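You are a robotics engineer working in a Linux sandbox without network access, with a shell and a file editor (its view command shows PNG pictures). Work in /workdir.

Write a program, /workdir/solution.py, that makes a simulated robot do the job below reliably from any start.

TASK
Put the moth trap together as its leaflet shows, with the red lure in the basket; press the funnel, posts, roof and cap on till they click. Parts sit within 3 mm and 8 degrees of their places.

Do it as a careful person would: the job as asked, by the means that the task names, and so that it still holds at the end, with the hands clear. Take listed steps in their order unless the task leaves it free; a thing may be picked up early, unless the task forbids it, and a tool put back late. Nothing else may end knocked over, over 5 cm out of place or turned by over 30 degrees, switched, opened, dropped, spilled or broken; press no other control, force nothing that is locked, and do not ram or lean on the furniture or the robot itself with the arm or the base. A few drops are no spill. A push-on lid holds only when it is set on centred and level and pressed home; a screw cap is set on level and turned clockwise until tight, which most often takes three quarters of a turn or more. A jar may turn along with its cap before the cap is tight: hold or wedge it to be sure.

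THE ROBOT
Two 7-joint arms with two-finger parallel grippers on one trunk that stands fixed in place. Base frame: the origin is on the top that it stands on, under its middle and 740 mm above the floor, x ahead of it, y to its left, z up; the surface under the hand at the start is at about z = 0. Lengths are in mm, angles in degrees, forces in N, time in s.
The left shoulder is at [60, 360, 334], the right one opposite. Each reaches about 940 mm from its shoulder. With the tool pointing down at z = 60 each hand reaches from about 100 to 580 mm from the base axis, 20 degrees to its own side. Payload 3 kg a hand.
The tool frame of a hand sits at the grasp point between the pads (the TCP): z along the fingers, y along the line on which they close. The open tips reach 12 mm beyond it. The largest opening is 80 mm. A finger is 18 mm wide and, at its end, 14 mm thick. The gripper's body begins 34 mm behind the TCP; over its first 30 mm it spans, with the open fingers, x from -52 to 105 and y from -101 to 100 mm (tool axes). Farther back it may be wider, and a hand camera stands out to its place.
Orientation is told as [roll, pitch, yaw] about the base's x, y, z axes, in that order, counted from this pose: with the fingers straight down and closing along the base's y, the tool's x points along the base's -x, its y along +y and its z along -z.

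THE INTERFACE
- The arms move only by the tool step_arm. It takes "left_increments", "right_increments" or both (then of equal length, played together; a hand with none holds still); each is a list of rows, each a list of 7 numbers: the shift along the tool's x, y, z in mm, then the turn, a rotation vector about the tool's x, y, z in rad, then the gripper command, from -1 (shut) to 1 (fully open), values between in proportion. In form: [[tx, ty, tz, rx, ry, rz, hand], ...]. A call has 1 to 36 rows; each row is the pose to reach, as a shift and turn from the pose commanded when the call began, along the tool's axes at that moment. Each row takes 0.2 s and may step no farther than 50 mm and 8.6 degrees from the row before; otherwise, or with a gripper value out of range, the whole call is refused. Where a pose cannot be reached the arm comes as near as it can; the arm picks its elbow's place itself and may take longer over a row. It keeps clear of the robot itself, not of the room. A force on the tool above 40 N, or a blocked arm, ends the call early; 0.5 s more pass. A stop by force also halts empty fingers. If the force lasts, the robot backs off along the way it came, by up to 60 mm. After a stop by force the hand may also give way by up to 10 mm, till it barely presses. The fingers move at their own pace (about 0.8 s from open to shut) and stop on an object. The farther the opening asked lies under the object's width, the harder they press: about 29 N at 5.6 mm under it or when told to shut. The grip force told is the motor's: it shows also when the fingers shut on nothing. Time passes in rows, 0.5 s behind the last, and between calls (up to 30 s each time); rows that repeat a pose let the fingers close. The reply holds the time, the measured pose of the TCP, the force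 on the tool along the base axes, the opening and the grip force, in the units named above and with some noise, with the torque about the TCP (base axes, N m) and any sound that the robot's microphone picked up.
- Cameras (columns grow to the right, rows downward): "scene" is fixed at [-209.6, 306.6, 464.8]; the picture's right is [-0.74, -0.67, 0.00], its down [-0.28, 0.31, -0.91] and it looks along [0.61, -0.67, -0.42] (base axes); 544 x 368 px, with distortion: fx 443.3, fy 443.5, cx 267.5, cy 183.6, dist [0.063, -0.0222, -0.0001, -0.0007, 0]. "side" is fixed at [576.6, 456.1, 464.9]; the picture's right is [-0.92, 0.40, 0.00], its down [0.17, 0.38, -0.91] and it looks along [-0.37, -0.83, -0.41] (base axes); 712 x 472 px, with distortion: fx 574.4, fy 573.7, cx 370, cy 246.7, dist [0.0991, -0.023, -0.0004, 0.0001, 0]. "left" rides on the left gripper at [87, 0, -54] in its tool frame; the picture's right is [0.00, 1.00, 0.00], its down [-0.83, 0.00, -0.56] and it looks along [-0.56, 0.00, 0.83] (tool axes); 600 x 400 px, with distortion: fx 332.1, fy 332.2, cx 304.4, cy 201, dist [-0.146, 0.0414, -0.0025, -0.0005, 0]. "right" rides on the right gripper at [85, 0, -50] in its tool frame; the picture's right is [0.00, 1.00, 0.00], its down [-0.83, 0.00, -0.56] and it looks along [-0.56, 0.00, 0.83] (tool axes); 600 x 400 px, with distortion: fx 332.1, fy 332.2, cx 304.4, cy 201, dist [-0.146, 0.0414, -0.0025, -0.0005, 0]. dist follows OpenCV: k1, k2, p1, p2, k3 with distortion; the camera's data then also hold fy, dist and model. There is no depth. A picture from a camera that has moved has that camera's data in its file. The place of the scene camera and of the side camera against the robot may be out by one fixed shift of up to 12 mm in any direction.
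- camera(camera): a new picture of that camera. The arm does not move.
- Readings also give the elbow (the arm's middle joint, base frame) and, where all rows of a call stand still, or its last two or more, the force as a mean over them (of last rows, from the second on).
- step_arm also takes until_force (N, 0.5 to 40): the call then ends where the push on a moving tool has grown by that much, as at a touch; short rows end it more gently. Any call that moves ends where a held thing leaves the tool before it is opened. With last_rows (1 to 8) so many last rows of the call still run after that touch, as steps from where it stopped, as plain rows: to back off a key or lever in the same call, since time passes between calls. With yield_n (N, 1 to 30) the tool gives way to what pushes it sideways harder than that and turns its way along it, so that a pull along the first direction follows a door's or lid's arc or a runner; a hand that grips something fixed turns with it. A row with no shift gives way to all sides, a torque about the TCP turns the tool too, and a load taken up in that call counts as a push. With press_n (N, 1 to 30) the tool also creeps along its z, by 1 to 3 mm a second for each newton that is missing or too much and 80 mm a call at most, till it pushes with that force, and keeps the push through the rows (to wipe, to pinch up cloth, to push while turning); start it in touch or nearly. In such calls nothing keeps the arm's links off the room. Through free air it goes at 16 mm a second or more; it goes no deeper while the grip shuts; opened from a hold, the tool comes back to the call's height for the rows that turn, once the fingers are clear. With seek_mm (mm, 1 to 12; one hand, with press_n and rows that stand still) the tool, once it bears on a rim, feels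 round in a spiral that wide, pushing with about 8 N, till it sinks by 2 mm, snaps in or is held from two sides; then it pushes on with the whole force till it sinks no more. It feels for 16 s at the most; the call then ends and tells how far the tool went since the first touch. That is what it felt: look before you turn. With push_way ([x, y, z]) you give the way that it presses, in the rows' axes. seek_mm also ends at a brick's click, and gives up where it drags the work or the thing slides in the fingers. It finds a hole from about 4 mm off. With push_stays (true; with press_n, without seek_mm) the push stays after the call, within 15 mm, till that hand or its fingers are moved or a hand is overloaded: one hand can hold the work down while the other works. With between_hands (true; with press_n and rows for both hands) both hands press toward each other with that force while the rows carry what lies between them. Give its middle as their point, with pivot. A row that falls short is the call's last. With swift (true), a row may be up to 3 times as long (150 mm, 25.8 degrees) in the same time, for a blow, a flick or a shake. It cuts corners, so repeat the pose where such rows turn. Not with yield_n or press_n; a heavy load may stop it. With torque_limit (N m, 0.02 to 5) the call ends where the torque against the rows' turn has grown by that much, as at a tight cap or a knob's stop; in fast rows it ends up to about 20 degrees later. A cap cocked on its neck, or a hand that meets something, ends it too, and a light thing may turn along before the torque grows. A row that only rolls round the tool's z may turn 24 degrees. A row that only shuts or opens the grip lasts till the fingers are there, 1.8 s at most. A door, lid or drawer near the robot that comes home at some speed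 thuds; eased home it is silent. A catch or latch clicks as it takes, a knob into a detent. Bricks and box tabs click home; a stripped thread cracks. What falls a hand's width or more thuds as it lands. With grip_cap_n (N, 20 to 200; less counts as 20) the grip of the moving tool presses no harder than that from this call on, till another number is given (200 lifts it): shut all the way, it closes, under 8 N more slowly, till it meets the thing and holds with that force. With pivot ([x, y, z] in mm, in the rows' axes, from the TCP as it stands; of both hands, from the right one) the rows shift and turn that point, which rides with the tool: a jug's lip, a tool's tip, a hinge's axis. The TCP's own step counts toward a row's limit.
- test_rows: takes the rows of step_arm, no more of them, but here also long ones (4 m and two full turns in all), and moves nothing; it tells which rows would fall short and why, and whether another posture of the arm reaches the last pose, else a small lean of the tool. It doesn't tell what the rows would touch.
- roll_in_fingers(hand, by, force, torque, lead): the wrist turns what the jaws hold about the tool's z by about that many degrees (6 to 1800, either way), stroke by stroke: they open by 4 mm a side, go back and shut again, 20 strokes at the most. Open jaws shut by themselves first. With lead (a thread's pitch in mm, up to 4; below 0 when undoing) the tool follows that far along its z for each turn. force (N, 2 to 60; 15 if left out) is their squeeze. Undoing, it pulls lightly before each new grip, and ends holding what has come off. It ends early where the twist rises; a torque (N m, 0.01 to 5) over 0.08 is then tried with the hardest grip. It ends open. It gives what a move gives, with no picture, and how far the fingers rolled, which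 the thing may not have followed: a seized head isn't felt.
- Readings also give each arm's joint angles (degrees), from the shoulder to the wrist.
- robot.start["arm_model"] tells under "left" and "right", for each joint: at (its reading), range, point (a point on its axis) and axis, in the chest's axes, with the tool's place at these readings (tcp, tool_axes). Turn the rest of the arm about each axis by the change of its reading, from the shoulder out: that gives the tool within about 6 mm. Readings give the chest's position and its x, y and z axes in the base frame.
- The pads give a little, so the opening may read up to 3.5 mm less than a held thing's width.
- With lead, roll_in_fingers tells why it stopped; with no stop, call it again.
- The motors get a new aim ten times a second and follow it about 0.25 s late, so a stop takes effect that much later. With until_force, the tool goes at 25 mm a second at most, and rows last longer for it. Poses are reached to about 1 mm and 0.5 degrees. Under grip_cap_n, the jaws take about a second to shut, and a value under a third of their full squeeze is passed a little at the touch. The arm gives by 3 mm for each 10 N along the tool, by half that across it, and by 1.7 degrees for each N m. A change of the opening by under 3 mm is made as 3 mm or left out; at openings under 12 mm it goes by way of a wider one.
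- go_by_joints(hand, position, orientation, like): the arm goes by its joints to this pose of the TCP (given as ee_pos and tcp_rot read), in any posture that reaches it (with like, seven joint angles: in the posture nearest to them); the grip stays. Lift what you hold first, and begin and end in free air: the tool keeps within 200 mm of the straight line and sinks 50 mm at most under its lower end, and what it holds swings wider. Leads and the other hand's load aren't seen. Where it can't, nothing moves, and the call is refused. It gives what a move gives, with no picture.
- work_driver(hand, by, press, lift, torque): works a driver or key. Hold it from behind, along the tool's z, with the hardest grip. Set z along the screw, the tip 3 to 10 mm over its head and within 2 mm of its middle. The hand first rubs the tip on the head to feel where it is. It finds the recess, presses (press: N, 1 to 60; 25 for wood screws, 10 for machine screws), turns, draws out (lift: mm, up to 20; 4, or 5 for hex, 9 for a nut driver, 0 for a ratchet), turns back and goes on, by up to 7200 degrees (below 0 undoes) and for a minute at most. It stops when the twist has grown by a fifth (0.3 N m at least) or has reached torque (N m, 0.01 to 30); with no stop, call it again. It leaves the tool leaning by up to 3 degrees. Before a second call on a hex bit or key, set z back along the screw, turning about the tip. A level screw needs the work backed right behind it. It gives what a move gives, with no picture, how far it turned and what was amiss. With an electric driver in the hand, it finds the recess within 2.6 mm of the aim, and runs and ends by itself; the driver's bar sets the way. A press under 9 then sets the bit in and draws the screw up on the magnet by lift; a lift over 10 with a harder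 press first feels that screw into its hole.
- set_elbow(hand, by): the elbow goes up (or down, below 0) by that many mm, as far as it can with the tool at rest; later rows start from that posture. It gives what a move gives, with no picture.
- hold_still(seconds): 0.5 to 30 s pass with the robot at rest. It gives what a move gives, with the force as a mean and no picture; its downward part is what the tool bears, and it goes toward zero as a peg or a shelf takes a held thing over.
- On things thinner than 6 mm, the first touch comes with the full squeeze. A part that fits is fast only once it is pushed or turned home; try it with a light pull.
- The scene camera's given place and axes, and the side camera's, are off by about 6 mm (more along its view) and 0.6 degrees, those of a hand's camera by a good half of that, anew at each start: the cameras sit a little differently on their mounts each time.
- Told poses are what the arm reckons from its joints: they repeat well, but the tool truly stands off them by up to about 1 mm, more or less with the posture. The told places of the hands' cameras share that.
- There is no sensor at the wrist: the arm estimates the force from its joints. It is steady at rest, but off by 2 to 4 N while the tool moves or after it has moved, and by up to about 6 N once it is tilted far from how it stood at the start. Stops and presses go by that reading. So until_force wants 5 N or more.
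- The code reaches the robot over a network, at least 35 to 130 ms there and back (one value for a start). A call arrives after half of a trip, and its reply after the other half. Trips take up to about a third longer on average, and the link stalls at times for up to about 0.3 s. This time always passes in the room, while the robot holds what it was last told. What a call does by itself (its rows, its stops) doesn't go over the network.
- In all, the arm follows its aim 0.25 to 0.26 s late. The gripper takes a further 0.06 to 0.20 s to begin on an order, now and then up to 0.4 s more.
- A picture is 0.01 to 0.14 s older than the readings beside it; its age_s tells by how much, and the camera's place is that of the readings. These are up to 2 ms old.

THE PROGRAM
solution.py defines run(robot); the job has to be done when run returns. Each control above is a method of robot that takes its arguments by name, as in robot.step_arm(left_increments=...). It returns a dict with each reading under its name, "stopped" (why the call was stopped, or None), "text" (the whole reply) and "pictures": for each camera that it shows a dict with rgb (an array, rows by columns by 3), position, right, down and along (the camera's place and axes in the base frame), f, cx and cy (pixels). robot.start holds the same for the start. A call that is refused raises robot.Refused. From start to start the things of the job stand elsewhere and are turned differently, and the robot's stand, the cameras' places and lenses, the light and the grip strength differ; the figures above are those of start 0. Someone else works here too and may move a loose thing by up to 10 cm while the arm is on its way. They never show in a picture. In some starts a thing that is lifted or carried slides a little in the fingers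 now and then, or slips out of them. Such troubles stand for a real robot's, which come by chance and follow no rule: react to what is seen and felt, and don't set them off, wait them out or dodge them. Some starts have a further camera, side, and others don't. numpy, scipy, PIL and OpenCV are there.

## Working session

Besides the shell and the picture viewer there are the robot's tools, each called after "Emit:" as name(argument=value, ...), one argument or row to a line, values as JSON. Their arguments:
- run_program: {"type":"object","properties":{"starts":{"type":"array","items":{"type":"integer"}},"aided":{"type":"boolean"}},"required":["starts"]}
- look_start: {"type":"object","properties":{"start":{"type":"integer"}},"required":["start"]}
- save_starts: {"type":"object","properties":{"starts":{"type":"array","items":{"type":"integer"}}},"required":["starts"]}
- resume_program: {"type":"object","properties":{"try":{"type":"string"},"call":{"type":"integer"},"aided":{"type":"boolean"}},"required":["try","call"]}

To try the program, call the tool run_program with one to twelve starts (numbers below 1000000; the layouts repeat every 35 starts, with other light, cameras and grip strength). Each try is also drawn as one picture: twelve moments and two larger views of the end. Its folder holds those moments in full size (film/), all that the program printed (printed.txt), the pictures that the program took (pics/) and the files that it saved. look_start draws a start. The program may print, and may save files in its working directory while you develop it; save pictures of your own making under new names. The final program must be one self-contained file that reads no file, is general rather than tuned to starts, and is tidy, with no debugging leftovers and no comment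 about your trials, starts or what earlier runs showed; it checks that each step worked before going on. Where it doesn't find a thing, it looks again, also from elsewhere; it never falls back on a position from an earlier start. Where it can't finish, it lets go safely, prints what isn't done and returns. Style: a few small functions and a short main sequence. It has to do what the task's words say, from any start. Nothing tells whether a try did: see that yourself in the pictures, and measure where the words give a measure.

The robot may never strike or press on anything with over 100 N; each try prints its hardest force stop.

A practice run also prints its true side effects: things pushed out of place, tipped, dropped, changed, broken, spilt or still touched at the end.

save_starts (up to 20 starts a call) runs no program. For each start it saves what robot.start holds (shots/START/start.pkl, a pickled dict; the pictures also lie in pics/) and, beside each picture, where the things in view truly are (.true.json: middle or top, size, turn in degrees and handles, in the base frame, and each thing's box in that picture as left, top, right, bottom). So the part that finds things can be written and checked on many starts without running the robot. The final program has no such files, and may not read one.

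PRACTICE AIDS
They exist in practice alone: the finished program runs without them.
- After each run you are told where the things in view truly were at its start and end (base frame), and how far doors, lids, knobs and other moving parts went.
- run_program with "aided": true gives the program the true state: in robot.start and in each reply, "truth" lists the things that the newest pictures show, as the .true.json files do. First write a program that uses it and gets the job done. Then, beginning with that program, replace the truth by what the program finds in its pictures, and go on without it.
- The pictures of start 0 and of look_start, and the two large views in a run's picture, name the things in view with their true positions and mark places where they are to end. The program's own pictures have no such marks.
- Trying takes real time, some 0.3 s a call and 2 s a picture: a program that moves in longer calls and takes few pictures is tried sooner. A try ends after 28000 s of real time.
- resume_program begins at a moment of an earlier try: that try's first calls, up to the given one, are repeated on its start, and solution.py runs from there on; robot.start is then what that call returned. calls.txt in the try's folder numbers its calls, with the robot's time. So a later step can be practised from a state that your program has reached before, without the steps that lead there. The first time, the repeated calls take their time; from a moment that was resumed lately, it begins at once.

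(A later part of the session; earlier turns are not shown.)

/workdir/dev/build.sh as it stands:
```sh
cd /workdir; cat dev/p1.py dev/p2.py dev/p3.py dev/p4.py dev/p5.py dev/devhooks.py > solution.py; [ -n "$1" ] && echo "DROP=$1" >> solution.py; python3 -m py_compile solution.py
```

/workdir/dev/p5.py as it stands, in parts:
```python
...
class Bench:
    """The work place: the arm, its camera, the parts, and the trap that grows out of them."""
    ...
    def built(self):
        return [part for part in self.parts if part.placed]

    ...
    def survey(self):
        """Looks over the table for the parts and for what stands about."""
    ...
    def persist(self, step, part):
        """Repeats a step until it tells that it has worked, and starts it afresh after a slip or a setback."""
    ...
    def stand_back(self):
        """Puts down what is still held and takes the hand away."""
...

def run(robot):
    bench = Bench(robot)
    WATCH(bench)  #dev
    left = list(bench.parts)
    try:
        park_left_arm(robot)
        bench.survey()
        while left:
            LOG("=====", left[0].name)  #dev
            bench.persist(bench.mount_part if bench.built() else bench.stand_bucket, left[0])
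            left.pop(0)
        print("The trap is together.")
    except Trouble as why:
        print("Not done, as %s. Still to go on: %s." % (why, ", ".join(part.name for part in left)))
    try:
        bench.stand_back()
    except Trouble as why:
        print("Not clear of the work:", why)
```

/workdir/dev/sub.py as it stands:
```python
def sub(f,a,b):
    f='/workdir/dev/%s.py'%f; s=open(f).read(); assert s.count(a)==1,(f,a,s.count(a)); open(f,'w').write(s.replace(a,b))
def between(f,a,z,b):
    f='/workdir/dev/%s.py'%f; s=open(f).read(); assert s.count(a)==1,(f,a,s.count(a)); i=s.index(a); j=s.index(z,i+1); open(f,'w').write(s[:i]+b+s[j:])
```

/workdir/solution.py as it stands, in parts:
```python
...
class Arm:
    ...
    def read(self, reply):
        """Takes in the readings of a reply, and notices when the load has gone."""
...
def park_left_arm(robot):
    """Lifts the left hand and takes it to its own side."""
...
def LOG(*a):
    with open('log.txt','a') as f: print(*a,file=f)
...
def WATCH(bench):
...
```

```bash
cd /workdir; cat dev/p1.py dev/p2.py
```

```text
"""Puts the moth trap together with the right arm, guided by its hand camera and its sense of force.

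Lengths are in mm and angles in degrees. A pose is a 4 x 4 matrix in the base frame.
"""
from itertools import product

import cv2
import numpy as np
from numpy.linalg import inv, norm, svd
from scipy.ndimage import distance_transform_edt
from scipy.sparse.csgraph import dijkstra
from scipy.spatial.transform import Rotation


class Trouble(Exception):
    """A step did not work."""


class Lost(Trouble):
    """The held part is no longer in the fingers."""


# ---------------------------------------------------------------- poses and kinematics

def spin(axis, angle):
    """Rotation matrices about axis 0, 1 or 2, for one angle or an array of them."""
    angle = np.radians(angle)
    i, j = (axis + 1) % 3, (axis + 2) % 3
    m = np.zeros(np.shape(angle) + (3, 3))
    m[..., axis, axis] = 1
    m[..., i, i] = m[..., j, j] = np.cos(angle)
    m[..., j, i], m[..., i, j] = np.sin(angle), -np.sin(angle)
    return m


def frame(place=(0, 0, 0), turn=np.eye(3)):
    pose = np.eye(4)
    pose[:3, :3], pose[:3, 3] = turn, place
    return pose


def nudge(change):
    """The pose for a small shift and a turn, given as six numbers."""
    return frame(change[:3], Rotation.from_rotvec(np.radians(change[3:])).as_matrix())


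def carry(pose, points):
    """Points that are given in the frame of a pose, in the frame that the pose is given in."""
    return np.asarray(points) @ pose[:3, :3].T + pose[:3, 3]


def raised(pose, height):
    return frame((0, 0, height)) @ pose


def tilt_of(pose):
    return np.degrees(np.arccos(np.clip(pose[2, 2], -1, 1)))


def yaw_of(pose):
    return np.degrees(np.arctan2(pose[1, 0], pose[0, 0]))


def lying(pose):
    return 45 < tilt_of(pose) < 160


def slid(pose, toward):
    """A pose, shifted along the table and turned about the upright so that it comes nearest to another."""
    return frame((*toward[:2, 3], pose[2, 3]), spin(2, yaw_of(toward @ inv(pose))) @ pose[:3, :3])


DOWN = np.diag([-1.0, 1.0, -1.0])


def tool_pose(place, yaw=0, pitch=0, roll=0):
    """The pose of the tool for angles that count from pointing straight down."""
    return frame(place, spin(2, yaw) @ spin(1, pitch) @ spin(0, roll) @ DOWN)


SHOULDER = np.array([60.0, -360.0, 334.0])
UPPER_ARM, FOREARM, HAND = np.array([82.5, 0, 316]), np.array([-82.5, 0, 384]), np.array([-88.0, 0, 207])
LIMITS = np.array([[-164, -99, -164, 6, -164, -33, -209], [164, 99, 164, 174, 164, 179, 119]])


def links(q):
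    """(origin, axes) of the seven links at joint angles q; the last is the tool."""
    axes = [spin(2, q[..., 0])]
    for joint in range(1, 7):
        axes.append(axes[-1] @ spin(2 - joint % 2, q[..., joint]))
    elbow = SHOULDER + axes[2] @ UPPER_ARM
    wrist = elbow + axes[3] @ FOREARM
    shoulder = np.broadcast_to(SHOULDER, elbow.shape)
    return list(zip((shoulder, shoulder, elbow, elbow, wrist, wrist, wrist + axes[5] @ HAND), axes))


def slack(q):
    """How far the joints are from their nearest limit."""
    return np.minimum(q - LIMITS[0], LIMITS[1] - q).min(-1)


def dexterity(q):
    """How far the arm is from a singular posture, where it neither moves nor feels well."""
    origins, axes = zip(*links(q))
    origins = np.array(origins)[[0, 0, 0, 3, 4, 4, 6]]
    axes = np.array([m[..., 2 - joint % 2] for joint, m in enumerate(axes)])
    jacobian = np.concatenate([np.cross(axes, origins[-1] - origins) / 300, axes], -1)
    return svd(np.moveaxis(jacobian, 0, -1), compute_uv=False)[..., -1]


def elbow_lean(q):
    """The sine of the angle by which the upper arm leans to the side."""
    return np.sin(np.radians(q[:, 1])) * np.sin(np.radians(q[:, 2]))


def postures(pose, step=3.0):
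    """The joint angles that reach a tool pose: for every step of the last joint, and with the elbow upright."""
    q = solve_joints(pose, np.arange(LIMITS[0, 6], LIMITS[1, 6], step))
    lean = elbow_lean(q[:len(q) // 2])
    at = np.flatnonzero(lean[:-1] * lean[1:] < 0)
    q = np.r_[q, solve_joints(pose, q[at, 6] + step * lean[at] / (lean[at] - lean[at + 1]))]
    return q[slack(q) > 1]


def solve_joints(pose, q7):
    """The four sets of joint angles, or NaN, that reach a tool pose for each angle of the last joint."""
    q7 = np.tile(q7, 2)
    link6 = pose[:3, :3] @ spin(2, -q7)
    reach = pose[:3, 3] - link6 @ HAND - SHOULDER
    a, b = norm(UPPER_ARM), norm(FOREARM)
    with np.errstate(invalid="ignore"):
        bend = np.arccos(((reach ** 2).sum(1) - a * a - b * b) / (2 * a * b))
        q4 = np.degrees(bend + np.arccos(UPPER_ARM @ FOREARM / (a * b)))
        in4, in6 = spin(1, -q4) @ UPPER_ARM + FOREARM, np.einsum("nji,nj->ni", link6, reach)
        q5 = np.degrees(np.arcsin(-in6[:, 1] / in4[:, 0]))
    q5[len(q5) // 2:] = -q5[len(q5) // 2:] % 360 - 180
    q6 = np.arctan2(np.cos(np.radians(q5)) * in4[:, 0], in4[:, 2]) - np.arctan2(in6[:, 0], in6[:, 2])
    q6 = (np.degrees(q6) + 90) % 360 - 90
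    m = link6 @ spin(1, -q6) @ spin(2, -q5) @ spin(1, -q4)
    return np.concatenate([np.c_[np.degrees(np.arctan2(s * m[:, 1, 2], s * m[:, 0, 2])),
                                 np.degrees(s * np.arccos(m[:, 2, 2].clip(-1, 1))),
                                 np.degrees(np.arctan2(s * m[:, 2, 1], -s * m[:, 2, 0])), q4, q5, q6, q7]
                           for s in (1, -1)])


# ---------------------------------------------------------------- keeping clear

# Balls (x, y, z, radius) that cover each link, in its own axes.
LINK_BALLS = [
    [(0, -70, 0, 60), (0, -25, -40, 58), (0, 0, -120, 58), (0, 0, -170, 58)],
    [(0, 70, 0, 60), (0, 25, 40, 58), (0, 0, 120, 58), (0, 0, 180, 58)],
    [(-82, 0, -70, 56), (0, 55, 0, 56)],
    [(0, -55, 0, 56), (-82, 0, 80, 58)],
    [(0, 0, -220, 58), (0, 45, -175, 50), (0, 82, -120, 34), (0, 90, -70, 36), (0, 80, 0, 52)],
    [(0, 0, 0, 52), (-45, 0, 0, 50), (-88, 0, -30, 50), (-88, 0, 25, 48)],
    [(0, 0, -130, 46), (0, -65, -122, 28), (87, 0, -58, 24), (50, 0, -78, 14), (-36, 0, -66, 22)]
    + [(0, y, z, r) for y in range(-80, 81, 32) for z, r in ((-56, 23), (-92, 29))],
]
# Balls for the wider berth that the controller keeps between the hand and the robot's body.
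HAND_GUARD = [(0, -80, -56, 55), (0, 80, -56, 55), (0, -80, -92, 61), (0, 80, -92, 61),
              (105, 0, -50, 34), (-56, 0, -60, 40)]
# Upright cylinders (x, y, radius, top) of the robot's fixed parts: both bases and the mast's foot.
STAND = [(60, -360, 74, 70), (60, -360, 62, 150), (0, -360, 92, 100), (30, 360, 130, 420), (-10, 0, 62, 100)]
# Balls that cover the mast and the right arm's base.
TRUNK = [(-20 - 0.27 * z, 0, z, 36) for z in range(100, 800, 40)] + [(65, -353, z, 55) for z in (45, 65, 85, 105)]
LEAFLET_LEAN, LEAFLET_TO_WALL = 0.5, 195


def place_balls(origin, axes, balls):
    balls = np.array(balls, float)
    centres = origin[:, None] + np.einsum("nij,kj->nki", axes, balls[:, :3])
    return np.concatenate([centres, np.broadcast_to(balls[:, 3:], centres.shape[:2] + (1,))], 2)


def gaps_to(cylinders, balls):
    """How far balls (x, y, z, radius) are from the nearest of these upright cylinders (x, y, radius, top)."""
    x, y, z, r = np.moveaxis(np.array(balls)[..., None], -2, 0)
    cx, cy, radius, top = np.transpose(STAND + cylinders)
    out, over = np.hypot(x - cx, y - cy) - radius, z - top
    return (np.hypot(out.clip(0), over.clip(0)) + np.maximum(out, over).clip(None, 0) - r).min(-1)


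def finger_balls(opening):
    return [(0, side * (opening / 2 + y), z, r)
            for side in (-1, 1) for y, z, r in ((7, 3, 9), (10, -12, 12), (14, -26, 13))]


# A fine and a coarse grid of points on the table.
CELL = 3.0
TABLE = np.stack(np.meshgrid(np.arange(-45, 620, CELL), np.arange(-800, 420, CELL), 0.0, indexing="ij"), -1)[:, :, 0]
TABLE_X, TABLE_Y = TABLE[:, 0, 0], TABLE[0, :, 1]
COARSE = TABLE[::3, ::3]


class Room:
    """The side wall at a y, the leaflet with its foot at an x, and the heights of other things on the coarse grid."""

    def __init__(self, wall, leaflet, heights):
        self.wall, self.leaflet, self.heights = wall, leaflet, heights
        free = np.arange(0, 400, 3 * CELL) >= heights[..., None]
        free[0, -1, 0] = False
        self.to_clutter = 3 * CELL * (distance_transform_edt(free) - 0.5)

    def clearance(self, q, obstacles, hand_balls, floor=0):
        """The smallest gap between the arm, with these further balls on its hand, and the room."""
        covers = LINK_BALLS[2:6] + [LINK_BALLS[6] + hand_balls]
        balls = np.concatenate([place_balls(*link, cover) for link, cover in zip(links(q)[2:], covers)], 1)
        x, y, z, r = np.moveaxis(balls, 2, 0)
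        cells = np.int32((balls[..., :3] - COARSE[0, 0]) / (3 * CELL) + 0.5)
        cells = cells.clip(0, np.array(self.to_clutter.shape) - 1)
        gaps = [z - floor, y - self.wall, (self.leaflet + LEAFLET_LEAN * z - x) / np.hypot(1, LEAFLET_LEAN),
                self.leaflet + LEAFLET_TO_WALL - x, self.to_clutter[tuple(np.moveaxis(cells, 2, 0))]]
        return np.minimum(np.min(gaps, 0) - r, gaps_to(obstacles, balls)).min(1)


def own_clearance(q, opening, load=()):
    """The smallest gap between the far end of the arm, with its load, and the rest of the robot."""
    hand = [*LINK_BALLS[6], *load, *HAND_GUARD, (9, opening / 2 + 14, 12, 36), (9, -opening / 2 - 14, 12, 36)]
    placed = [place_balls(*link, cover) for link, cover in zip(links(q), LINK_BALLS[:6] + [hand])]
    far = np.concatenate(placed[4:], 1)[:, :, None]
    near = np.concatenate(placed[:2] + [np.broadcast_to(TRUNK, (len(q), len(TRUNK), 4))], 1)[:, None]
    return (norm(far[..., :3] - near[..., :3], axis=3) - far[..., 3] - near[..., 3]).min((1, 2)) - 10


JOINT_COST = np.array([1, 1.2, 0.7, 1.2, 0.5, 0.5, 0.2])


def route(start, goal, clearance, rng, margin=25):
    """Joint waypoints from start to goal along which the arm keeps the margin, save near the two ends."""
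    ends = np.array([start, goal])
    end_gaps = clearance(ends) - 2

    def free(q):
        from_ends = norm((q[:, None] - ends) * JOINT_COST, axis=2)
        upright = links(q)[-1][1][:, 2, 2] < max(-0.5, links(ends)[-1][1][:, 2, 2].max() + 0.1)
        return upright & (clearance(q) >= np.minimum(margin, (end_gaps + 0.4 * from_ends).min(1)))

    def passable(a, b):
        return free(np.linspace(a, b, 3 + int(np.abs((b - a) * JOINT_COST).max() / 2))).all()

    if passable(start, goal):
        return [goal]
    share = rng.uniform(-0.3, 1.3, (900, 1)).clip(0, 1)
    nodes = start + share * (goal - start) + rng.normal(size=(900, 7)) * rng.uniform(3, 30, (900, 1))
    nodes = nodes[slack(nodes) > 3]
    nodes = np.concatenate([ends, nodes[free(nodes)][:220]])
    cost = norm((nodes[:, None] - nodes) * JOINT_COST, axis=2) + 8
    cost += cost ** 2 / 400
    checked = set()
    for _ in range(1200):
        length, before = dijkstra(cost, indices=1, return_predecessors=True)
        if np.isinf(length[0]):
            break
        path = [0]
        while path[-1] != 1:
            path.append(before[path[-1]])
        for i, j in set(zip(path, path[1:])) - checked:
            checked.add((i, j))
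            if not passable(nodes[i], nodes[j]):
                cost[i, j] = cost[j, i] = np.inf
                break
        else:
            return list(nodes[path[1:]])
    return None


# ---------------------------------------------------------------- the arm

class Arm:
    """The right arm: where it is, what it carries, and its moves."""

    def __init__(self, robot, obstacles):
        self.robot, self.obstacles, self.rng = robot, obstacles, np.random.default_rng(0)
        self.room = Room(SHOULDER[1] - 170, 460, np.where(COARSE[..., 0] > 200, 160, 0))
        self.load, self.held_width, self.grip, self.heard, self.shunned = [], 0, 1.0, "", []
        self.read(robot.start)

    def read(self, reply):
        """Takes in the readings of a reply, and notices when the load has gone."""
        roll, pitch, yaw = reply["right_tcp_rot"]
        self.pose = tool_pose(reply["right_ee_pos"], yaw, pitch, roll)
        self.q, self.opening = np.array(reply["right_joint angles"]), reply["right_opening"]
        self.stopped = reply["stopped"]
        self.heard += reply["text"]
        TRACE(self, reply)  #dev
        if self.load and self.grip < -0.99 and ("left the tool" in reply["text"] or self.opening < self.held_width - 4):
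            raise Lost("the part slipped out of the fingers")

    def clearance(self, q):
        """The smallest gap that the arm and its load leave at each of these sets of joint angles."""
        gap = self.room.clearance(q, self.obstacles(), finger_balls(self.opening) + self.load)
        return np.minimum(gap, own_clearance(q, self.opening, self.load))

    def rate(self, pose, rise=0, fingers=None):
        """What it costs to work at a tool pose, and the joint angles for that pose raised by rise.

        Fingers is the opening and the obstacles that the fingers have to keep clear of at the pose itself.
        """
        balls, obstacles = (finger_balls(fingers[0]), fingers[1]) if fingers else ([], [])
        if balls and gaps_to(obstacles, [(*carry(pose, ball[:3]), ball[3]) for ball in balls]).min() < -2:
            return np.inf, None
        low, high = postures(pose), postures(raised(pose, rise))
        if not len(low) or not len(high):
            return np.inf, None
        high = high[np.abs(low[:, None] - high).sum(2).argmin(1)]
        cost = (2 * (8 - np.minimum(slack(low), slack(high))).clip(0) + 60 * np.abs(elbow_lean(low))
                + 20 * (np.abs(low[:, 4]) > 90) + 3 * (np.abs(low - high).max(1) - 30).clip(0)
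                + 0.03 * (np.abs(high - self.q) * JOINT_COST).sum(1))
        for q in self.shunned:
            cost += 20 * (np.abs(high - q).max(1) < 20) + 15 * (np.abs(links(q)[-1][1] - pose[:3, :3]).max() < 0.1)
        few = np.argsort(cost)[:30]
        low, high, cost = low[few], high[few], cost[few]
        gap = np.min([self.room.clearance(low, self.obstacles(), []), own_clearance(low, self.opening),
                      self.clearance(high) + 3], 0)
        if balls:
            gap = np.minimum(gap, self.room.clearance(low, obstacles, balls, -50) + 12)
        cost += 150 * (0.22 - dexterity(low)).clip(0) + 0.7 * (22 - gap).clip(0) + 4 * (10 - gap).clip(0)
        self.why = gap[cost.argmin()], dexterity(low)[cost.argmin()]  #dev
        return (cost.min(), high[cost.argmin()]) if gap[cost.argmin()] > -3 else (np.inf, None)

    def cheapest(self, options, rise=0, fingers=None):
        """Of (pose, cost) options, the whole cost of the best one, its index, and the joint angles over it."""
        best = (np.inf, None, None)
        for index, (pose, extra) in sorted(enumerate(options), key=lambda option: option[1][1]):
            if best[0] > extra + 3:
                cost, q = self.rate(pose, rise, fingers)
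                if cost + extra < best[0]:
                    best = (cost + extra, index, q)
                    self.best_why = self.why  #dev
        return best

    def approach(self, options, rise=0, fingers=None):
        """Goes over the best of these (pose, cost) options and tells its index."""
        for _ in range(3):
            cost, index, q = self.cheapest(options, rise, fingers)
            if q is None:
                break
            LOG("   choose", round(cost), "gap, dex", np.round(self.best_why, 2).tolist(), q.round())  #dev
            if self.travel(q):
                return index
            self.shunned.append(q)
        raise Trouble("the arm cannot get there without touching something")

    def travel(self, goal):
        """Goes to these joint angles, round whatever is in the way; tells whether the arm has got there."""
        for margin in (20, 20, 15, 15, 10, 10):
            waypoints = route(self.q, goal, self.clearance, self.rng, margin)
            if waypoints is not None and all(self.swing(q) for q in waypoints):
                return True
        return False

    def swing(self, goal):
        """Turns the joints evenly to these angles; tells whether the arm has followed."""
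        pieces = 1 + int(np.abs((goal - self.q) * JOINT_COST).max() / 45)
        for q in np.linspace(self.q, goal, pieces + 1)[1:]:
            place, axes = links(q)[-1]
            angles = Rotation.from_matrix(axes @ DOWN).as_euler("xyz", degrees=True)
            try:
                self.read(self.robot.go_by_joints(hand="right", position=place.tolist(),
                                                  orientation=angles.tolist(), like=q.tolist()))
            except self.robot.Refused:
                LOG("   refused", q.round(), self.clearance(q[None]))  #dev
                between = np.linspace(self.q, q, 3 + min(33, int(np.abs(q - self.q).sum() / 7)))[1:]
                if own_clearance(between, self.opening).min() < 12:
                    return False
                self.follow([frame(*links(step)[-1]) for step in between])
            if self.stopped:
                raise Trouble("the arm was stopped on its way")
            if max(norm(a[0] - b[0]) for a, b in zip(links(q), links(self.q))) > 50 or abs(q[4] - self.q[4]) > 60:
                LOG("   strayed", q.round())  #dev
                return False
        return True

    def follow(self, poses, **options):
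        """Takes the tool through poses that lie close to each other, one in each row."""
        changes = inv(self.pose) @ poses
        turns = Rotation.from_matrix(changes[:, :3, :3]).as_rotvec()
        rows = np.c_[changes[:, :3, 3], turns, np.full(len(poses), self.grip)]
        try:
            self.read(self.robot.step_arm(right_increments=rows.tolist(), **options))
        except self.robot.Refused as why:
            raise Trouble("a move was refused") from why

    def step(self, goal, pace=15, wait=0, **options):
        """Moves the tool straight to a pose, by pace mm a row, and stays for wait rows."""
        change = inv(self.pose) @ goal
        change = np.r_[change[:3, 3], Rotation.from_matrix(change[:3, :3]).as_rotvec(degrees=True)]
        count = 1 + int(max(norm(change[:3]) / pace, norm(change[3:]) / 6))
        shares = np.r_[np.linspace(0, 1, min(count, 36 - wait) + 1)[1:], np.ones(wait)]
        self.follow([self.pose @ nudge(share * change) for share in shares], **options)

    def miss(self, goal):
        return norm(self.pose[:3, 3] - goal[:3, 3])

    def press(self, force, **options):
        """Pushes straight down for two seconds."""
        self.step(self.pose, wait=10, press_n=force, push_way=(-self.pose[2, :3]).tolist(), **options)

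    def clicked(self):
        return "snap" in self.heard or "click" in self.heard

    def open_to(self, width):
        self.grip = float(np.clip(width / 40 - 1, -1, 1))
        self.step(self.pose)


def park_left_arm(robot):
    """Lifts the left hand and takes it to its own side."""
    reply = robot.start
    for goal in ([*reply["left_ee_pos"][:2], 450], [400, 380, 480]):
        roll, pitch, yaw = reply["left_tcp_rot"]
        shift = carry(inv(tool_pose(reply["left_ee_pos"], yaw, pitch, roll)), goal)
        shares = np.linspace(0, 1, 2 + int(norm(shift) / 40))[1:]
        reply = robot.step_arm(left_increments=[[*(share * shift).tolist(), 0, 0, 0, 1] for share in shares])
    if reply["left_ee_pos"][1] < 250:
        raise Trouble("the left arm does not get out of the way")
```

```bash
cd /workdir; cat dev/p3.py dev/p4.py dev/devhooks.py
```

```text
# ---------------------------------------------------------------- the parts

class Shape:
    """A body made of outlines of (radius, height), each turned about an upright axis at an offset along x."""

    def __init__(self, outline, socket=()):
        self.outlines = [(0, outline)] + [(side * SOCKETS_AT, socket) for side in (-1, 1) if socket]
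        self.radius, self.height = np.max(outline + list(socket), 0)
        self.sections = []
        for offset, corners in self.outlines:
            section = np.zeros((900, 900), np.uint8)
            cv2.fillPoly(section, [np.int32([(10 * r if r else -9, 10 * z + 10) for r, z in corners])], 1)
            self.sections.append((offset, cv2.erode(section, np.ones((3, 3))) > 0))

    def holds(self, points):
        """Which points lie inside the body."""
        x, y, z = np.moveaxis(points, -1, 0)
        row = np.int32(10 * z + 10.5).clip(0, 899)
        return np.any([section[row, np.int32(10 * np.hypot(x - offset, y)).clip(0, 899)]
                       for offset, section in self.sections], 0)

    def edges(self, eye):
        """Points on the rims and on the contours seen from the eye, and the directions of these lines."""
        points, ways = [], []
        for offset, corners in self.outlines:
            x, y, z = eye - (offset, 0, 0)
            for (r0, z0), (r1, z1) in zip(corners, corners[1:] + corners[:1]):
                if r0:
                    around = spin(2, np.arange(0, 360, 6 if r0 > 25 else 12))
                    points.append(around @ (r0, 0, z0) + (offset, 0, 0))
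                    ways.append(around[:, :, 1])
                if r0 and z1 - z0 > 4:
                    half = np.arccos(np.clip((r0 + (r1 - r0) * (z - z0) / (z1 - z0)) / np.hypot(x, y), -1, 1))
                    for side in spin(2, np.degrees(np.arctan2(y, x) + np.array([half, -half]))):
                        line, way = along(side @ (r0, 0, z0), side @ (r1, 0, z1))
                        points.append(line + (offset, 0, 0))
                        ways.append(way)
        return np.concatenate(points), np.concatenate(ways)


def along(start, end, gap=1.5):
    """Points spread along a line, and its direction at each."""
    length = norm(np.subtract(end, start))
    points = np.linspace(start, end, 3 + min(int(length / gap), 20))[1:-1]
    return points, np.tile(np.subtract(end, start) / length, (len(points), 1))


class Fingers:
    """The two fingers at an opening, in the tool's frame."""

    PAD_EDGES = [((8.9, 9.4, -4.5), (8.9, 9.4, 9)), ((8.9, 14.3, -4.5), (8.9, 14.3, 9)),
                 ((8, 7.9, -5.5), (-7, 7.9, -5.5)), ((8.9, 1.5, 10), (8.9, 9, 10)),
                 ((-7.8, 1.5, -5.5), (-7.8, 7.5, -5.5))]

    def __init__(self, opening):
        self.opening = opening

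    def holds(self, points):
        x, y, z = np.moveaxis(points, -1, 0)
        y, flare = np.abs(y) - self.opening / 2, np.maximum(0, -5 - z)
        return (np.abs(x) < 10.5 + 0.15 * flare) & (z < 12) & (y > -1) & (y < 16 + 0.6 * flare)

    def edges(self, eye):
        lines = [along(*(np.add(ends, (0, self.opening / 2, 0)) * (1, side, 1)), gap=0.7)
                 for ends in self.PAD_EDGES for side in (-1, 1)]
        return [np.concatenate(column) for column in zip(*lines)]


SOCKETS_AT = 46
BUCKET = Shape([(0, 0), (42.1, 0), (49.8, 75), (52.4, 75), (52.4, 84.3), (46.7, 84.1), (39.5, 3.5), (0, 3.5)])
FUNNEL = Shape([(18.9, 0), (22, 0), (37, 26), (58, 26), (58, 29.9), (33.8, 29.9)],
               [(5.1, 29.9), (9.4, 29.9), (9.4, 42), (5.1, 42)])
POST = Shape([(0, 0), (3.9, 0), (4.9, 1.3), (4.9, 12.9), (6.9, 12.9), (6.9, 57), (4.9, 57), (4.9, 68.7),
              (3.9, 70), (0, 70)])
ROOF = Shape([(12.1, 0), (67.9, 0), (67.9, 3.8), (19.9, 3.8), (19.9, 15.7), (12.1, 15.7)],
             [(5.4, 3.8), (8.9, 3.8), (8.9, 10.5), (5.4, 10.5)])
BASKET = Shape([(0, 0), (10.7, 0), (11.6, 1.2), (11.6, 29.5), (15.9, 29.5), (15.9, 33.5), (11.6, 33.5), (11.6, 41.8),
                (8.8, 42.6), (8.8, 4), (0, 4)])
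LURE = Shape([(0, 0), (5.9, 0), (5.9, 30.3), (0, 30.3)])
CAP = Shape([(0, 11), (11.7, 11), (11.7, 0), (15.4, 0), (15.5, 11.9), (7, 13.4), (4.7, 20.8), (8, 20.8),
             (8, 23.9), (0, 23.9)])


# ---------------------------------------------------------------- seeing

RAY_STEPS = np.r_[np.arange(1, 20, 0.7), np.arange(20, 190, 1.7)]


def camera_pose(picture):
    axes = np.transpose([picture["right"], picture["down"], picture["along"]])
    return frame(picture["position"], Rotation.from_matrix(axes).as_matrix())


class View:
    """A picture of the hand camera, with the poses of the camera and the tool."""

    def __init__(self, picture, eye, tool, opening):
        self.picture, self.eye, self.tool, self.opening = picture, eye, tool, opening
        self.fingers = (Fingers(opening), tool)
        sharp = edge_maps(picture["rgb"])
        self.edges = [sharp, cv2.GaussianBlur(sharp, (0, 0), 1) * 1.3, cv2.GaussianBlur(sharp, (0, 0), 2) * 2]

    def project(self, points):
        """The pixels at which points appear."""
        x, y, z = np.moveaxis(carry(inv(self.eye), points), -1, 0)
        x, y = x / np.maximum(z, 1e-3), y / np.maximum(z, 1e-3)
        k1, k2, p1, p2, k3 = self.picture["dist"]
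        r = np.minimum(x * x + y * y, 2)
        gain = 1 + r * (k1 + r * (k2 + r * k3)) + 2 * (p1 * y + p2 * x).clip(-0.1, 0.1)
        return np.stack([self.picture["f"] * (x * gain + p2 * r) + self.picture["cx"],
                         self.picture["fy"] * (y * gain + p1 * r) + self.picture["cy"]], -1)

    def shows(self, points, solids=()):
        """Which points lie in the picture and are not hidden by these (shape, pose) pairs."""
        seen = (np.abs(self.project(points) / self.picture["rgb"].shape[1::-1] - 0.5) < 0.49).all(-1)
        rays = self.eye[:3, 3] - points[seen]
        rays = points[seen, None] + (rays / norm(rays, axis=1)[:, None])[:, None] * RAY_STEPS[:, None]
        for shape, pose in solids:
            open_rays = ~shape.holds(carry(inv(pose), rays)).any(1)
            seen[seen], rays = open_rays, rays[open_rays]
        return seen


def edge_maps(rgb):
    """How sharp an edge lies at each pixel, from 0 to 1, in one picture for each of eight directions."""
    image = cv2.GaussianBlur(np.float32(rgb), (0, 0), 0.8)
    across, down = (cv2.Sobel(image, -1, *order, scale=1 / 8) for order in ((1, 0), (0, 1)))
    grain = 1.5 + 0.025 * cv2.blur(image.mean(2), (9, 9))
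    maps = []
    for angle in np.arange(8) * np.pi / 8:
        way = np.array([np.cos(angle), np.sin(angle)])
        offsets = np.stack(np.meshgrid(*[np.arange(-3, 4)] * 2), -1)
        beside, ahead = offsets @ (-way[1], way[0]), offsets @ way
        stroke = np.exp(-(ahead / 2.5) ** 2 - (beside / 0.5) ** 2)
        slope = norm(cv2.filter2D(np.float32(way[0] * down - way[1] * across), -1, stroke / stroke.sum()), axis=2)
        nearby = cv2.dilate(slope, np.ones((7, 7)))
        maps.append(slope ** 2 / (nearby + 1e-6) / (nearby + grain))
    return np.concatenate(maps)


def fit(view, bodies, pose, spread, hiding=()):
    """Lays (shape, relative pose) bodies onto the picture's edges, from a pose that is known to within spread.

    Gives the pose and how well the edges agree, from 0 to 1. With hiding=None every edge counts as seen.
    """
    rng, spread = np.random.default_rng(0), np.array(spread, float)
    change, quality = np.zeros(6), 0.0
    for scope, count, blurs in ((1.3, 8000, (2, 1, 1)), (0.25, 800, (1, 1, 0, 0)), (0.08, 400, (0, 0, 0, 0, 0))):
        now = pose @ nudge(change)
        lines = [(shape.edges(carry(inv(now @ place), view.eye[:3, 3])), place) for shape, place in bodies]
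        points = np.concatenate([carry(place, line[0]) for line, place in lines])
        ways = np.concatenate([line[1] @ place[:3, :3].T for line, place in lines])
        solids = [] if hiding is None else [view.fingers, *hiding, *((shape, now @ place) for shape, place in bodies)]
        seen = np.flatnonzero(view.shows(carry(now, points), solids))
        if len(seen) < 15:
            return pose, 0.0
        seen = rng.permutation(seen)[:200 if scope > 1 else 600]
        points, pixels = points[seen], view.project(carry(now, points[seen]))
        across, down = (view.project(carry(now, points + 0.01 * ways[seen])) - pixels).T
        moved = np.array([view.project(carry(pose @ nudge(change + 0.01 * unit), points)) for unit in np.eye(6)])
        slopes = (moved - pixels) / 0.01
        pixels[:, 1] += np.round(np.arctan2(down, across) * 8 / np.pi) % 8 * len(view.picture["rgb"])
        trials = rng.normal(size=(count, 6)) * spread * scope
        for blur in blurs:
            at = np.float32(pixels + np.tensordot(trials, slopes, 1))
            agreement = cv2.remap(view.edges[blur], at, None, cv2.INTER_LINEAR if blur else cv2.INTER_CUBIC).mean(1)
            best = np.argsort((((trials + change) / spread) ** 2).sum(1) - 200 * agreement)[:20]
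            step, quality = trials[best[0]], agreement[best[0]]
            scatter = rng.normal(size=(400, 20)) @ (trials[best] - trials[best].mean(0)) / 7
            trials = np.r_[trials[best], np.repeat(trials[best], 20, 0) + scatter]
        change += step
    return pose @ nudge(change), quality


# ---------------------------------------------------------------- finding things on the table

def from_above(view, image, height=0.0, grid=TABLE):
    """An image of the view, redrawn on the table's grid as if it lay at this height."""
    return cv2.remap(np.float32(image), np.float32(view.project(grid + (0, 0, height))), None, cv2.INTER_LINEAR)


def uncovered(view, solids):
    """1 at the pixels that neither the fingers nor these (shape, pose) pairs cover."""
    mask = np.ones(view.picture["rgb"].shape[:2], np.uint8)
    finger = np.array([(x, view.opening / 2 + y, z)
                       for x in (-11, 12) for y, z in ((-1, 12), (16, 12), (-1, -20), (36, -30))])
    hulls = [carry(view.tool, finger * (1, side, 1)) for side in (-1, 1)]
    hulls += [carry(pose, shape.edges(np.array([1e3, 0, 0]))[0]) for shape, pose in solids]
    for points in hulls:
        if view.shows(points).any():
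            cv2.fillConvexPoly(mask, cv2.convexHull(np.int32(view.project(points).clip(-3000, 3000))), 0)
    return cv2.erode(mask, np.ones((7, 7)))


def log_colours(view):
    return np.log(cv2.blur(np.float32(view.picture["rgb"]), (3, 3)) + 4)


def table_colour(views):
    """The usual log colour of the stretch of table ahead of the arm."""
    points = TABLE[(TABLE_X > 200) & (TABLE_X < 440)][::4, (TABLE_Y > -500) & (TABLE_Y < 100)].reshape(-1, 3)
    pixels = [np.int32(view.project(points[view.shows(points)])) for view in views]
    return np.median(np.concatenate([log_colours(view)[at[:, 1], at[:, 0]] for view, at in zip(views, pixels)]), 0)


def likeness(view, grey, colour):
    """How much each pixel looks like a colour, from 0 to 1, where the table has the log colour grey."""
    red, light, blue = np.moveaxis(log_colours(view) - grey, 2, 0)
    red, blue = red - light, blue - light
    neutral = np.minimum(0.2 - np.abs(red), 0.35 + blue) / 0.1
    return {"yellow": np.minimum(-0.45 - blue, 0.5 - red) / 0.2,
            "green": (-0.06 - red) / 0.15,
            "red": (red - 0.45) / 0.25,
            "pale": np.minimum(np.minimum(0.32 - red, 0.2 + red), 0.75 + blue) / 0.1,
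            "white": np.minimum(neutral, 0.4 + light / 1.3),
            "grey": np.minimum(neutral, (0.6 - np.abs(light)) / 0.1)}[colour].clip(0, 1)


def colour_share(view, grey, shape, colour, pose, hiding):
    """How much of a body at this pose has its colour in the view, where seven tenths count as all."""
    points = np.random.default_rng(0).uniform((-1, -1, 0), 1, (3000, 3)) * (shape.radius, shape.radius, shape.height)
    points = carry(pose, points[shape.holds(points)][:150])
    pixels = np.int32(view.project(points[view.shows(points, [view.fingers, *hiding])]))
    image = likeness(view, grey, "pale" if colour == "white" else colour)
    return min(1, image[pixels[:, 1], pixels[:, 0]].sum() / (0.7 * len(pixels) + 1))


def likely_places(views, grey, shape, colour, rest, known, allowed):
    """The poses, best first, at which a resting body is filled with its colour and ringed by another."""
    rests = [frame(turn=spin(2, turn)) @ rest for turn in range(0, 360, 20 if lying(rest) else 360)]
    masks = [uncovered(view, known) for view in views]
    images = [np.dstack([likeness(view, grey, colour) * mask, mask]) for view, mask in zip(views, masks)]
    low, high = np.percentile(carry(rest, shape.edges(np.array([1e3, 0, 0]))[0])[:, 2], (0, 100))
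    heights = high - np.array([2, 0.3 * (high - low), 0.5 * (high - low), 0.8 * (high - low)])
    span = CELL * np.arange(-30, 31)
    scores = np.zeros((len(rests),) + allowed.shape)
    for height in heights:
        total = sum(from_above(view, image, height) for view, image in zip(views, images))
        plane = np.stack(np.meshgrid(span, span, height, indexing="ij"), -1)[:, :, 0]
        for score, turned in zip(scores, rests):
            inside = shape.holds(carry(inv(turned), plane))
            away = cv2.distanceTransform(np.uint8(~inside), cv2.DIST_L2, 3) * CELL
            around = (away > 5) & (away < 14)
            fill, ring = (cv2.filter2D(total, -1, kernel / kernel.sum()) for kernel in (inside, around))
            share = [both[..., 0] / (both[..., 1] + 1e-3) for both in (fill, ring)]
            score += (share[0] - share[1]) * np.minimum(fill[..., 1], ring[..., 1]).clip(0, 0.7) / 0.7 / len(heights)
    best = np.float32(scores.max(0) * allowed)
    peaks = np.argwhere((best == cv2.dilate(best, np.ones((7, 7)))) & (best > max(0.03, 0.3 * best.max())))
    peaks = sorted(map(tuple, peaks), key=lambda cell: -best[cell])[:12 if colour == "white" else 4]
    return [frame(TABLE[cell]) @ rests[scores[:, cell[0], cell[1]].argmax()] for cell in peaks]


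def survey_room(views, grey):
    """The y of the wall's foot and the x of the leaflet's foot: where the grey of the table ends."""
    masks = [uncovered(view, []) for view in views]
    total = sum(from_above(view, np.dstack([(log_colours(view) - grey) * mask[..., None], mask]))
                for view, mask in zip(views, masks))
    red, light, blue = np.moveaxis(total[..., :3] / (total[..., 3:] + 1e-3), 2, 0)
    across = np.median((blue - red)[(TABLE_X > 200) & (TABLE_X < 450)], 0)
    ahead = np.median(light[:, (TABLE_Y > -400) & (TABLE_Y < -100)], 1)
    across, ahead = (np.convolve(profile, [1, 1, 1, 0, -1, -1, -1], "same") for profile in (across, ahead))
    return TABLE_Y[np.argmax(across * (TABLE_Y < -450))], TABLE_X[np.argmax(ahead * (TABLE_X > 380) * (TABLE_X < 600))]


def clutter_heights(views, grey, known):
    """On every third cell of the grid, how high something other than the known parts may stand."""
    images = []
    for view in views:
        mask = uncovered(view, known)
        smooth = view.edges[0].reshape(8, *mask.shape).max(0) < 0.45
        calm = cv2.erode(np.uint8(smooth & (likeness(view, grey, "grey") > 0.3)), np.ones((3, 3)))
        _, patches, sizes, _ = cv2.connectedComponentsWithStats(calm, connectivity=4)
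        images.append(np.dstack([calm * mask * (sizes[patches, 4] > 3000), mask]))
    standing, heights = True, 0
    for height in range(0, 260, 10):
        total = sum(from_above(view, image, height, COARSE) for view, image in zip(views, images))
        bare, seen = np.moveaxis(total, 2, 0)
        standing = standing & (bare < 0.5) & ((seen > 0.5) | (height > 0))
        heights = heights + 10 * standing
    return cv2.morphologyEx(np.float32(heights), cv2.MORPH_OPEN, np.ones((3, 3)))


import pickle, sys, time
np.set_printoptions(suppress=True,precision=1,linewidth=200)
NPIC=[0]; T0=time.time()
def six(T): return np.r_[T[:3,3],np.degrees(Rotation.from_matrix(T[:3,:3]).as_rotvec())]
def callers(n):
    f=sys._getframe(n); names=[]
    while f and len(names)<3 and f.f_code.co_name!='<module>':
        if f.f_code.co_name[0]!='<': names.append(f.f_code.co_name)
        f=f.f_back
    return '<'.join(names)
def TRACE(arm,r):
    ex=[l for l in r['text'].split('\n') if not l.startswith(('clock','left','right_','right joints','chest','truth','head','stops so far'))]
    ex=['TOUCH' if 'changed by as much' in l else l[:150] for l in ex]
    LOG('  %6.1f'%r['clock'],callers(3),arm.pose[:3,3].round(1),np.array(r['right_tcp_rot']).round(1),'F',np.array(r['right_contact_force']),'o',arm.opening,'g',r['right_grip_force'],arm.q.round().astype(int),*ex)
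def LOG(*a):
    with open('log.txt','a') as f: print(*a,file=f)
TNAME={'bucket':'trap bucket','funnel':'trap funnel','roof':'trap roof','basket':'lure basket','red lure':'red lure','first post':'roof post','second post':'roof post','cap':'basket cap'}
def WATCH(bench):
    real=bench.robot
    class Proxy:
        def __getattr__(self,k): return getattr(real,k)
        def camera(self,camera):
            r=real.camera(camera=camera); p=r['pictures'][camera]; arm=bench.arm
            state=[(q.name,q.pose,q.placed,q.seat) for q in bench.parts]
            with open('pics.pkl','ab') as f: pickle.dump(dict(p,tag=callers(3),tool=arm.pose.copy(),truth=r.get('truth'),opening=arm.opening,q=arm.q,mount=bench.mount,told=bench.told_mount,grey=bench.grey,state=state,held=bench.held and bench.held.name,hold=bench.hold,trap=bench.trap,room=(arm.room.wall,arm.room.leaflet)),f)
            note=[]
            for q in bench.parts:
                pose=camera_pose(p)@np.linalg.inv(bench.told_mount)@bench.hold if q is bench.held else q.pose
                ts=[t for t in r.get('truth') or [] if t['name']==TNAME[q.name]]
                if pose is None or not ts: continue
                c=carry(pose,(0,0,q.shape.height/2+.4)); t=min(ts,key=lambda t:np.linalg.norm(c-t['centre'])); d=np.array(t['centre'])-c
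                if q is bench.held or (np.linalg.norm(d)>6 or t['tilt']>1) and (len(ts)>1 or q.shape is not POST): note.append('%s%s d=%s tilt %s/%.0f'%('HELD ' if q is bench.held else '',q.name,d@arm.pose[:3,:3] if q is bench.held else d,t['tilt'],tilt_of(pose)))
            LOG('     pic',NPIC[0],'t%.0f'%(time.time()-T0),*note); NPIC[0]+=1
            return r
    bench.robot=Proxy(); DROPHOOK(bench)
DROP=None
def DROPHOOK(bench):
    if not DROP or not bench.robot.start.get('truth'): return
    import zlib
    rng=np.random.default_rng(zlib.crc32(bench.robot.start['pictures']['right']['rgb'].tobytes()))
    name=DROP[rng.integers(len(DROP))]; done=[]; take=bench.take
    def dropping(part):
        stop=take(part)
        if part.name==name and not done:
            done.append(1); arm=bench.arm
            way=np.r_[(bench.trap if bench.trap is not None else frame((350,-200,0)))[:2,3]-arm.pose[:2,3],0]; way*=rng.uniform(10,45)/np.linalg.norm(way); way[2]=rng.uniform(40,130)
            LOG('DROP',name,way); g=(part.width+14)/40-1; k=rng.integers(2,5)
            rows=[[*(arm.pose[:3,:3].T@way*(i+1)/7),0,0,0,-1 if i<k else min(g,1)] for i in range(7)]
            arm.grip=min(g,1); arm.read(bench.robot.step_arm(right_increments=rows)); arm.step(arm.pose,wait=4)
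            raise Lost('dropped for practice')
        return stop
    bench.take=dropping
```

```bash
cd /workdir/dev; cat > /tmp/e.py <<'EOF'
from sub import *
between('p5','def run(robot):','ZZZZ','') if False else None
s=open('p5.py').read()
i=s.index('def run(robot):')
s=s[:i]+'''def run(robot):
    bench = Bench(robot)
    WATCH(bench)  #dev
    left = list(bench.parts)
    try:
        park_left_arm(robot)
        bench.survey()
        while left:
            LOG("=====", left[0].name)  #dev
            step = bench.mount_part if bench.built() else bench.stand_bucket
            bench.persist(step, left[0])
            left.pop(0)
        print("The trap is together.")
    except (Trouble, robot.Refused) as why:
        print("Not done, as %s. Still to go on: %s." % (why, ", ".join(part.name for part in left)))
    try:
        bench.stand_back()
    except Trouble as why:
        print("Not clear of the work:", why)
'''
open('p5.py','w').write(s)
EOF
cp /tmp/e.py ./e_tmp.py; python3 e_tmp.py; rm e_tmp.py; cd ..; sh dev/build.sh; tail -3 solution.py; cat dev/brief.sh
```

```text
            raise Lost('dropped for practice')
        return stop
    bench.take=dropping
# brief.sh run from-part [to-part]
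sed -n "/===== $2/,/===== ${3:-XXX}/p" runs/$1/log.txt | grep -v "look_from\|pic [0-9]* t[0-9]*$\|swing<travel\|   choose" | sed 's/follow<step<//; s/ g [0-9.]* \[[-0-9 ]*\]//' | cut -c1-${W:-190}
```

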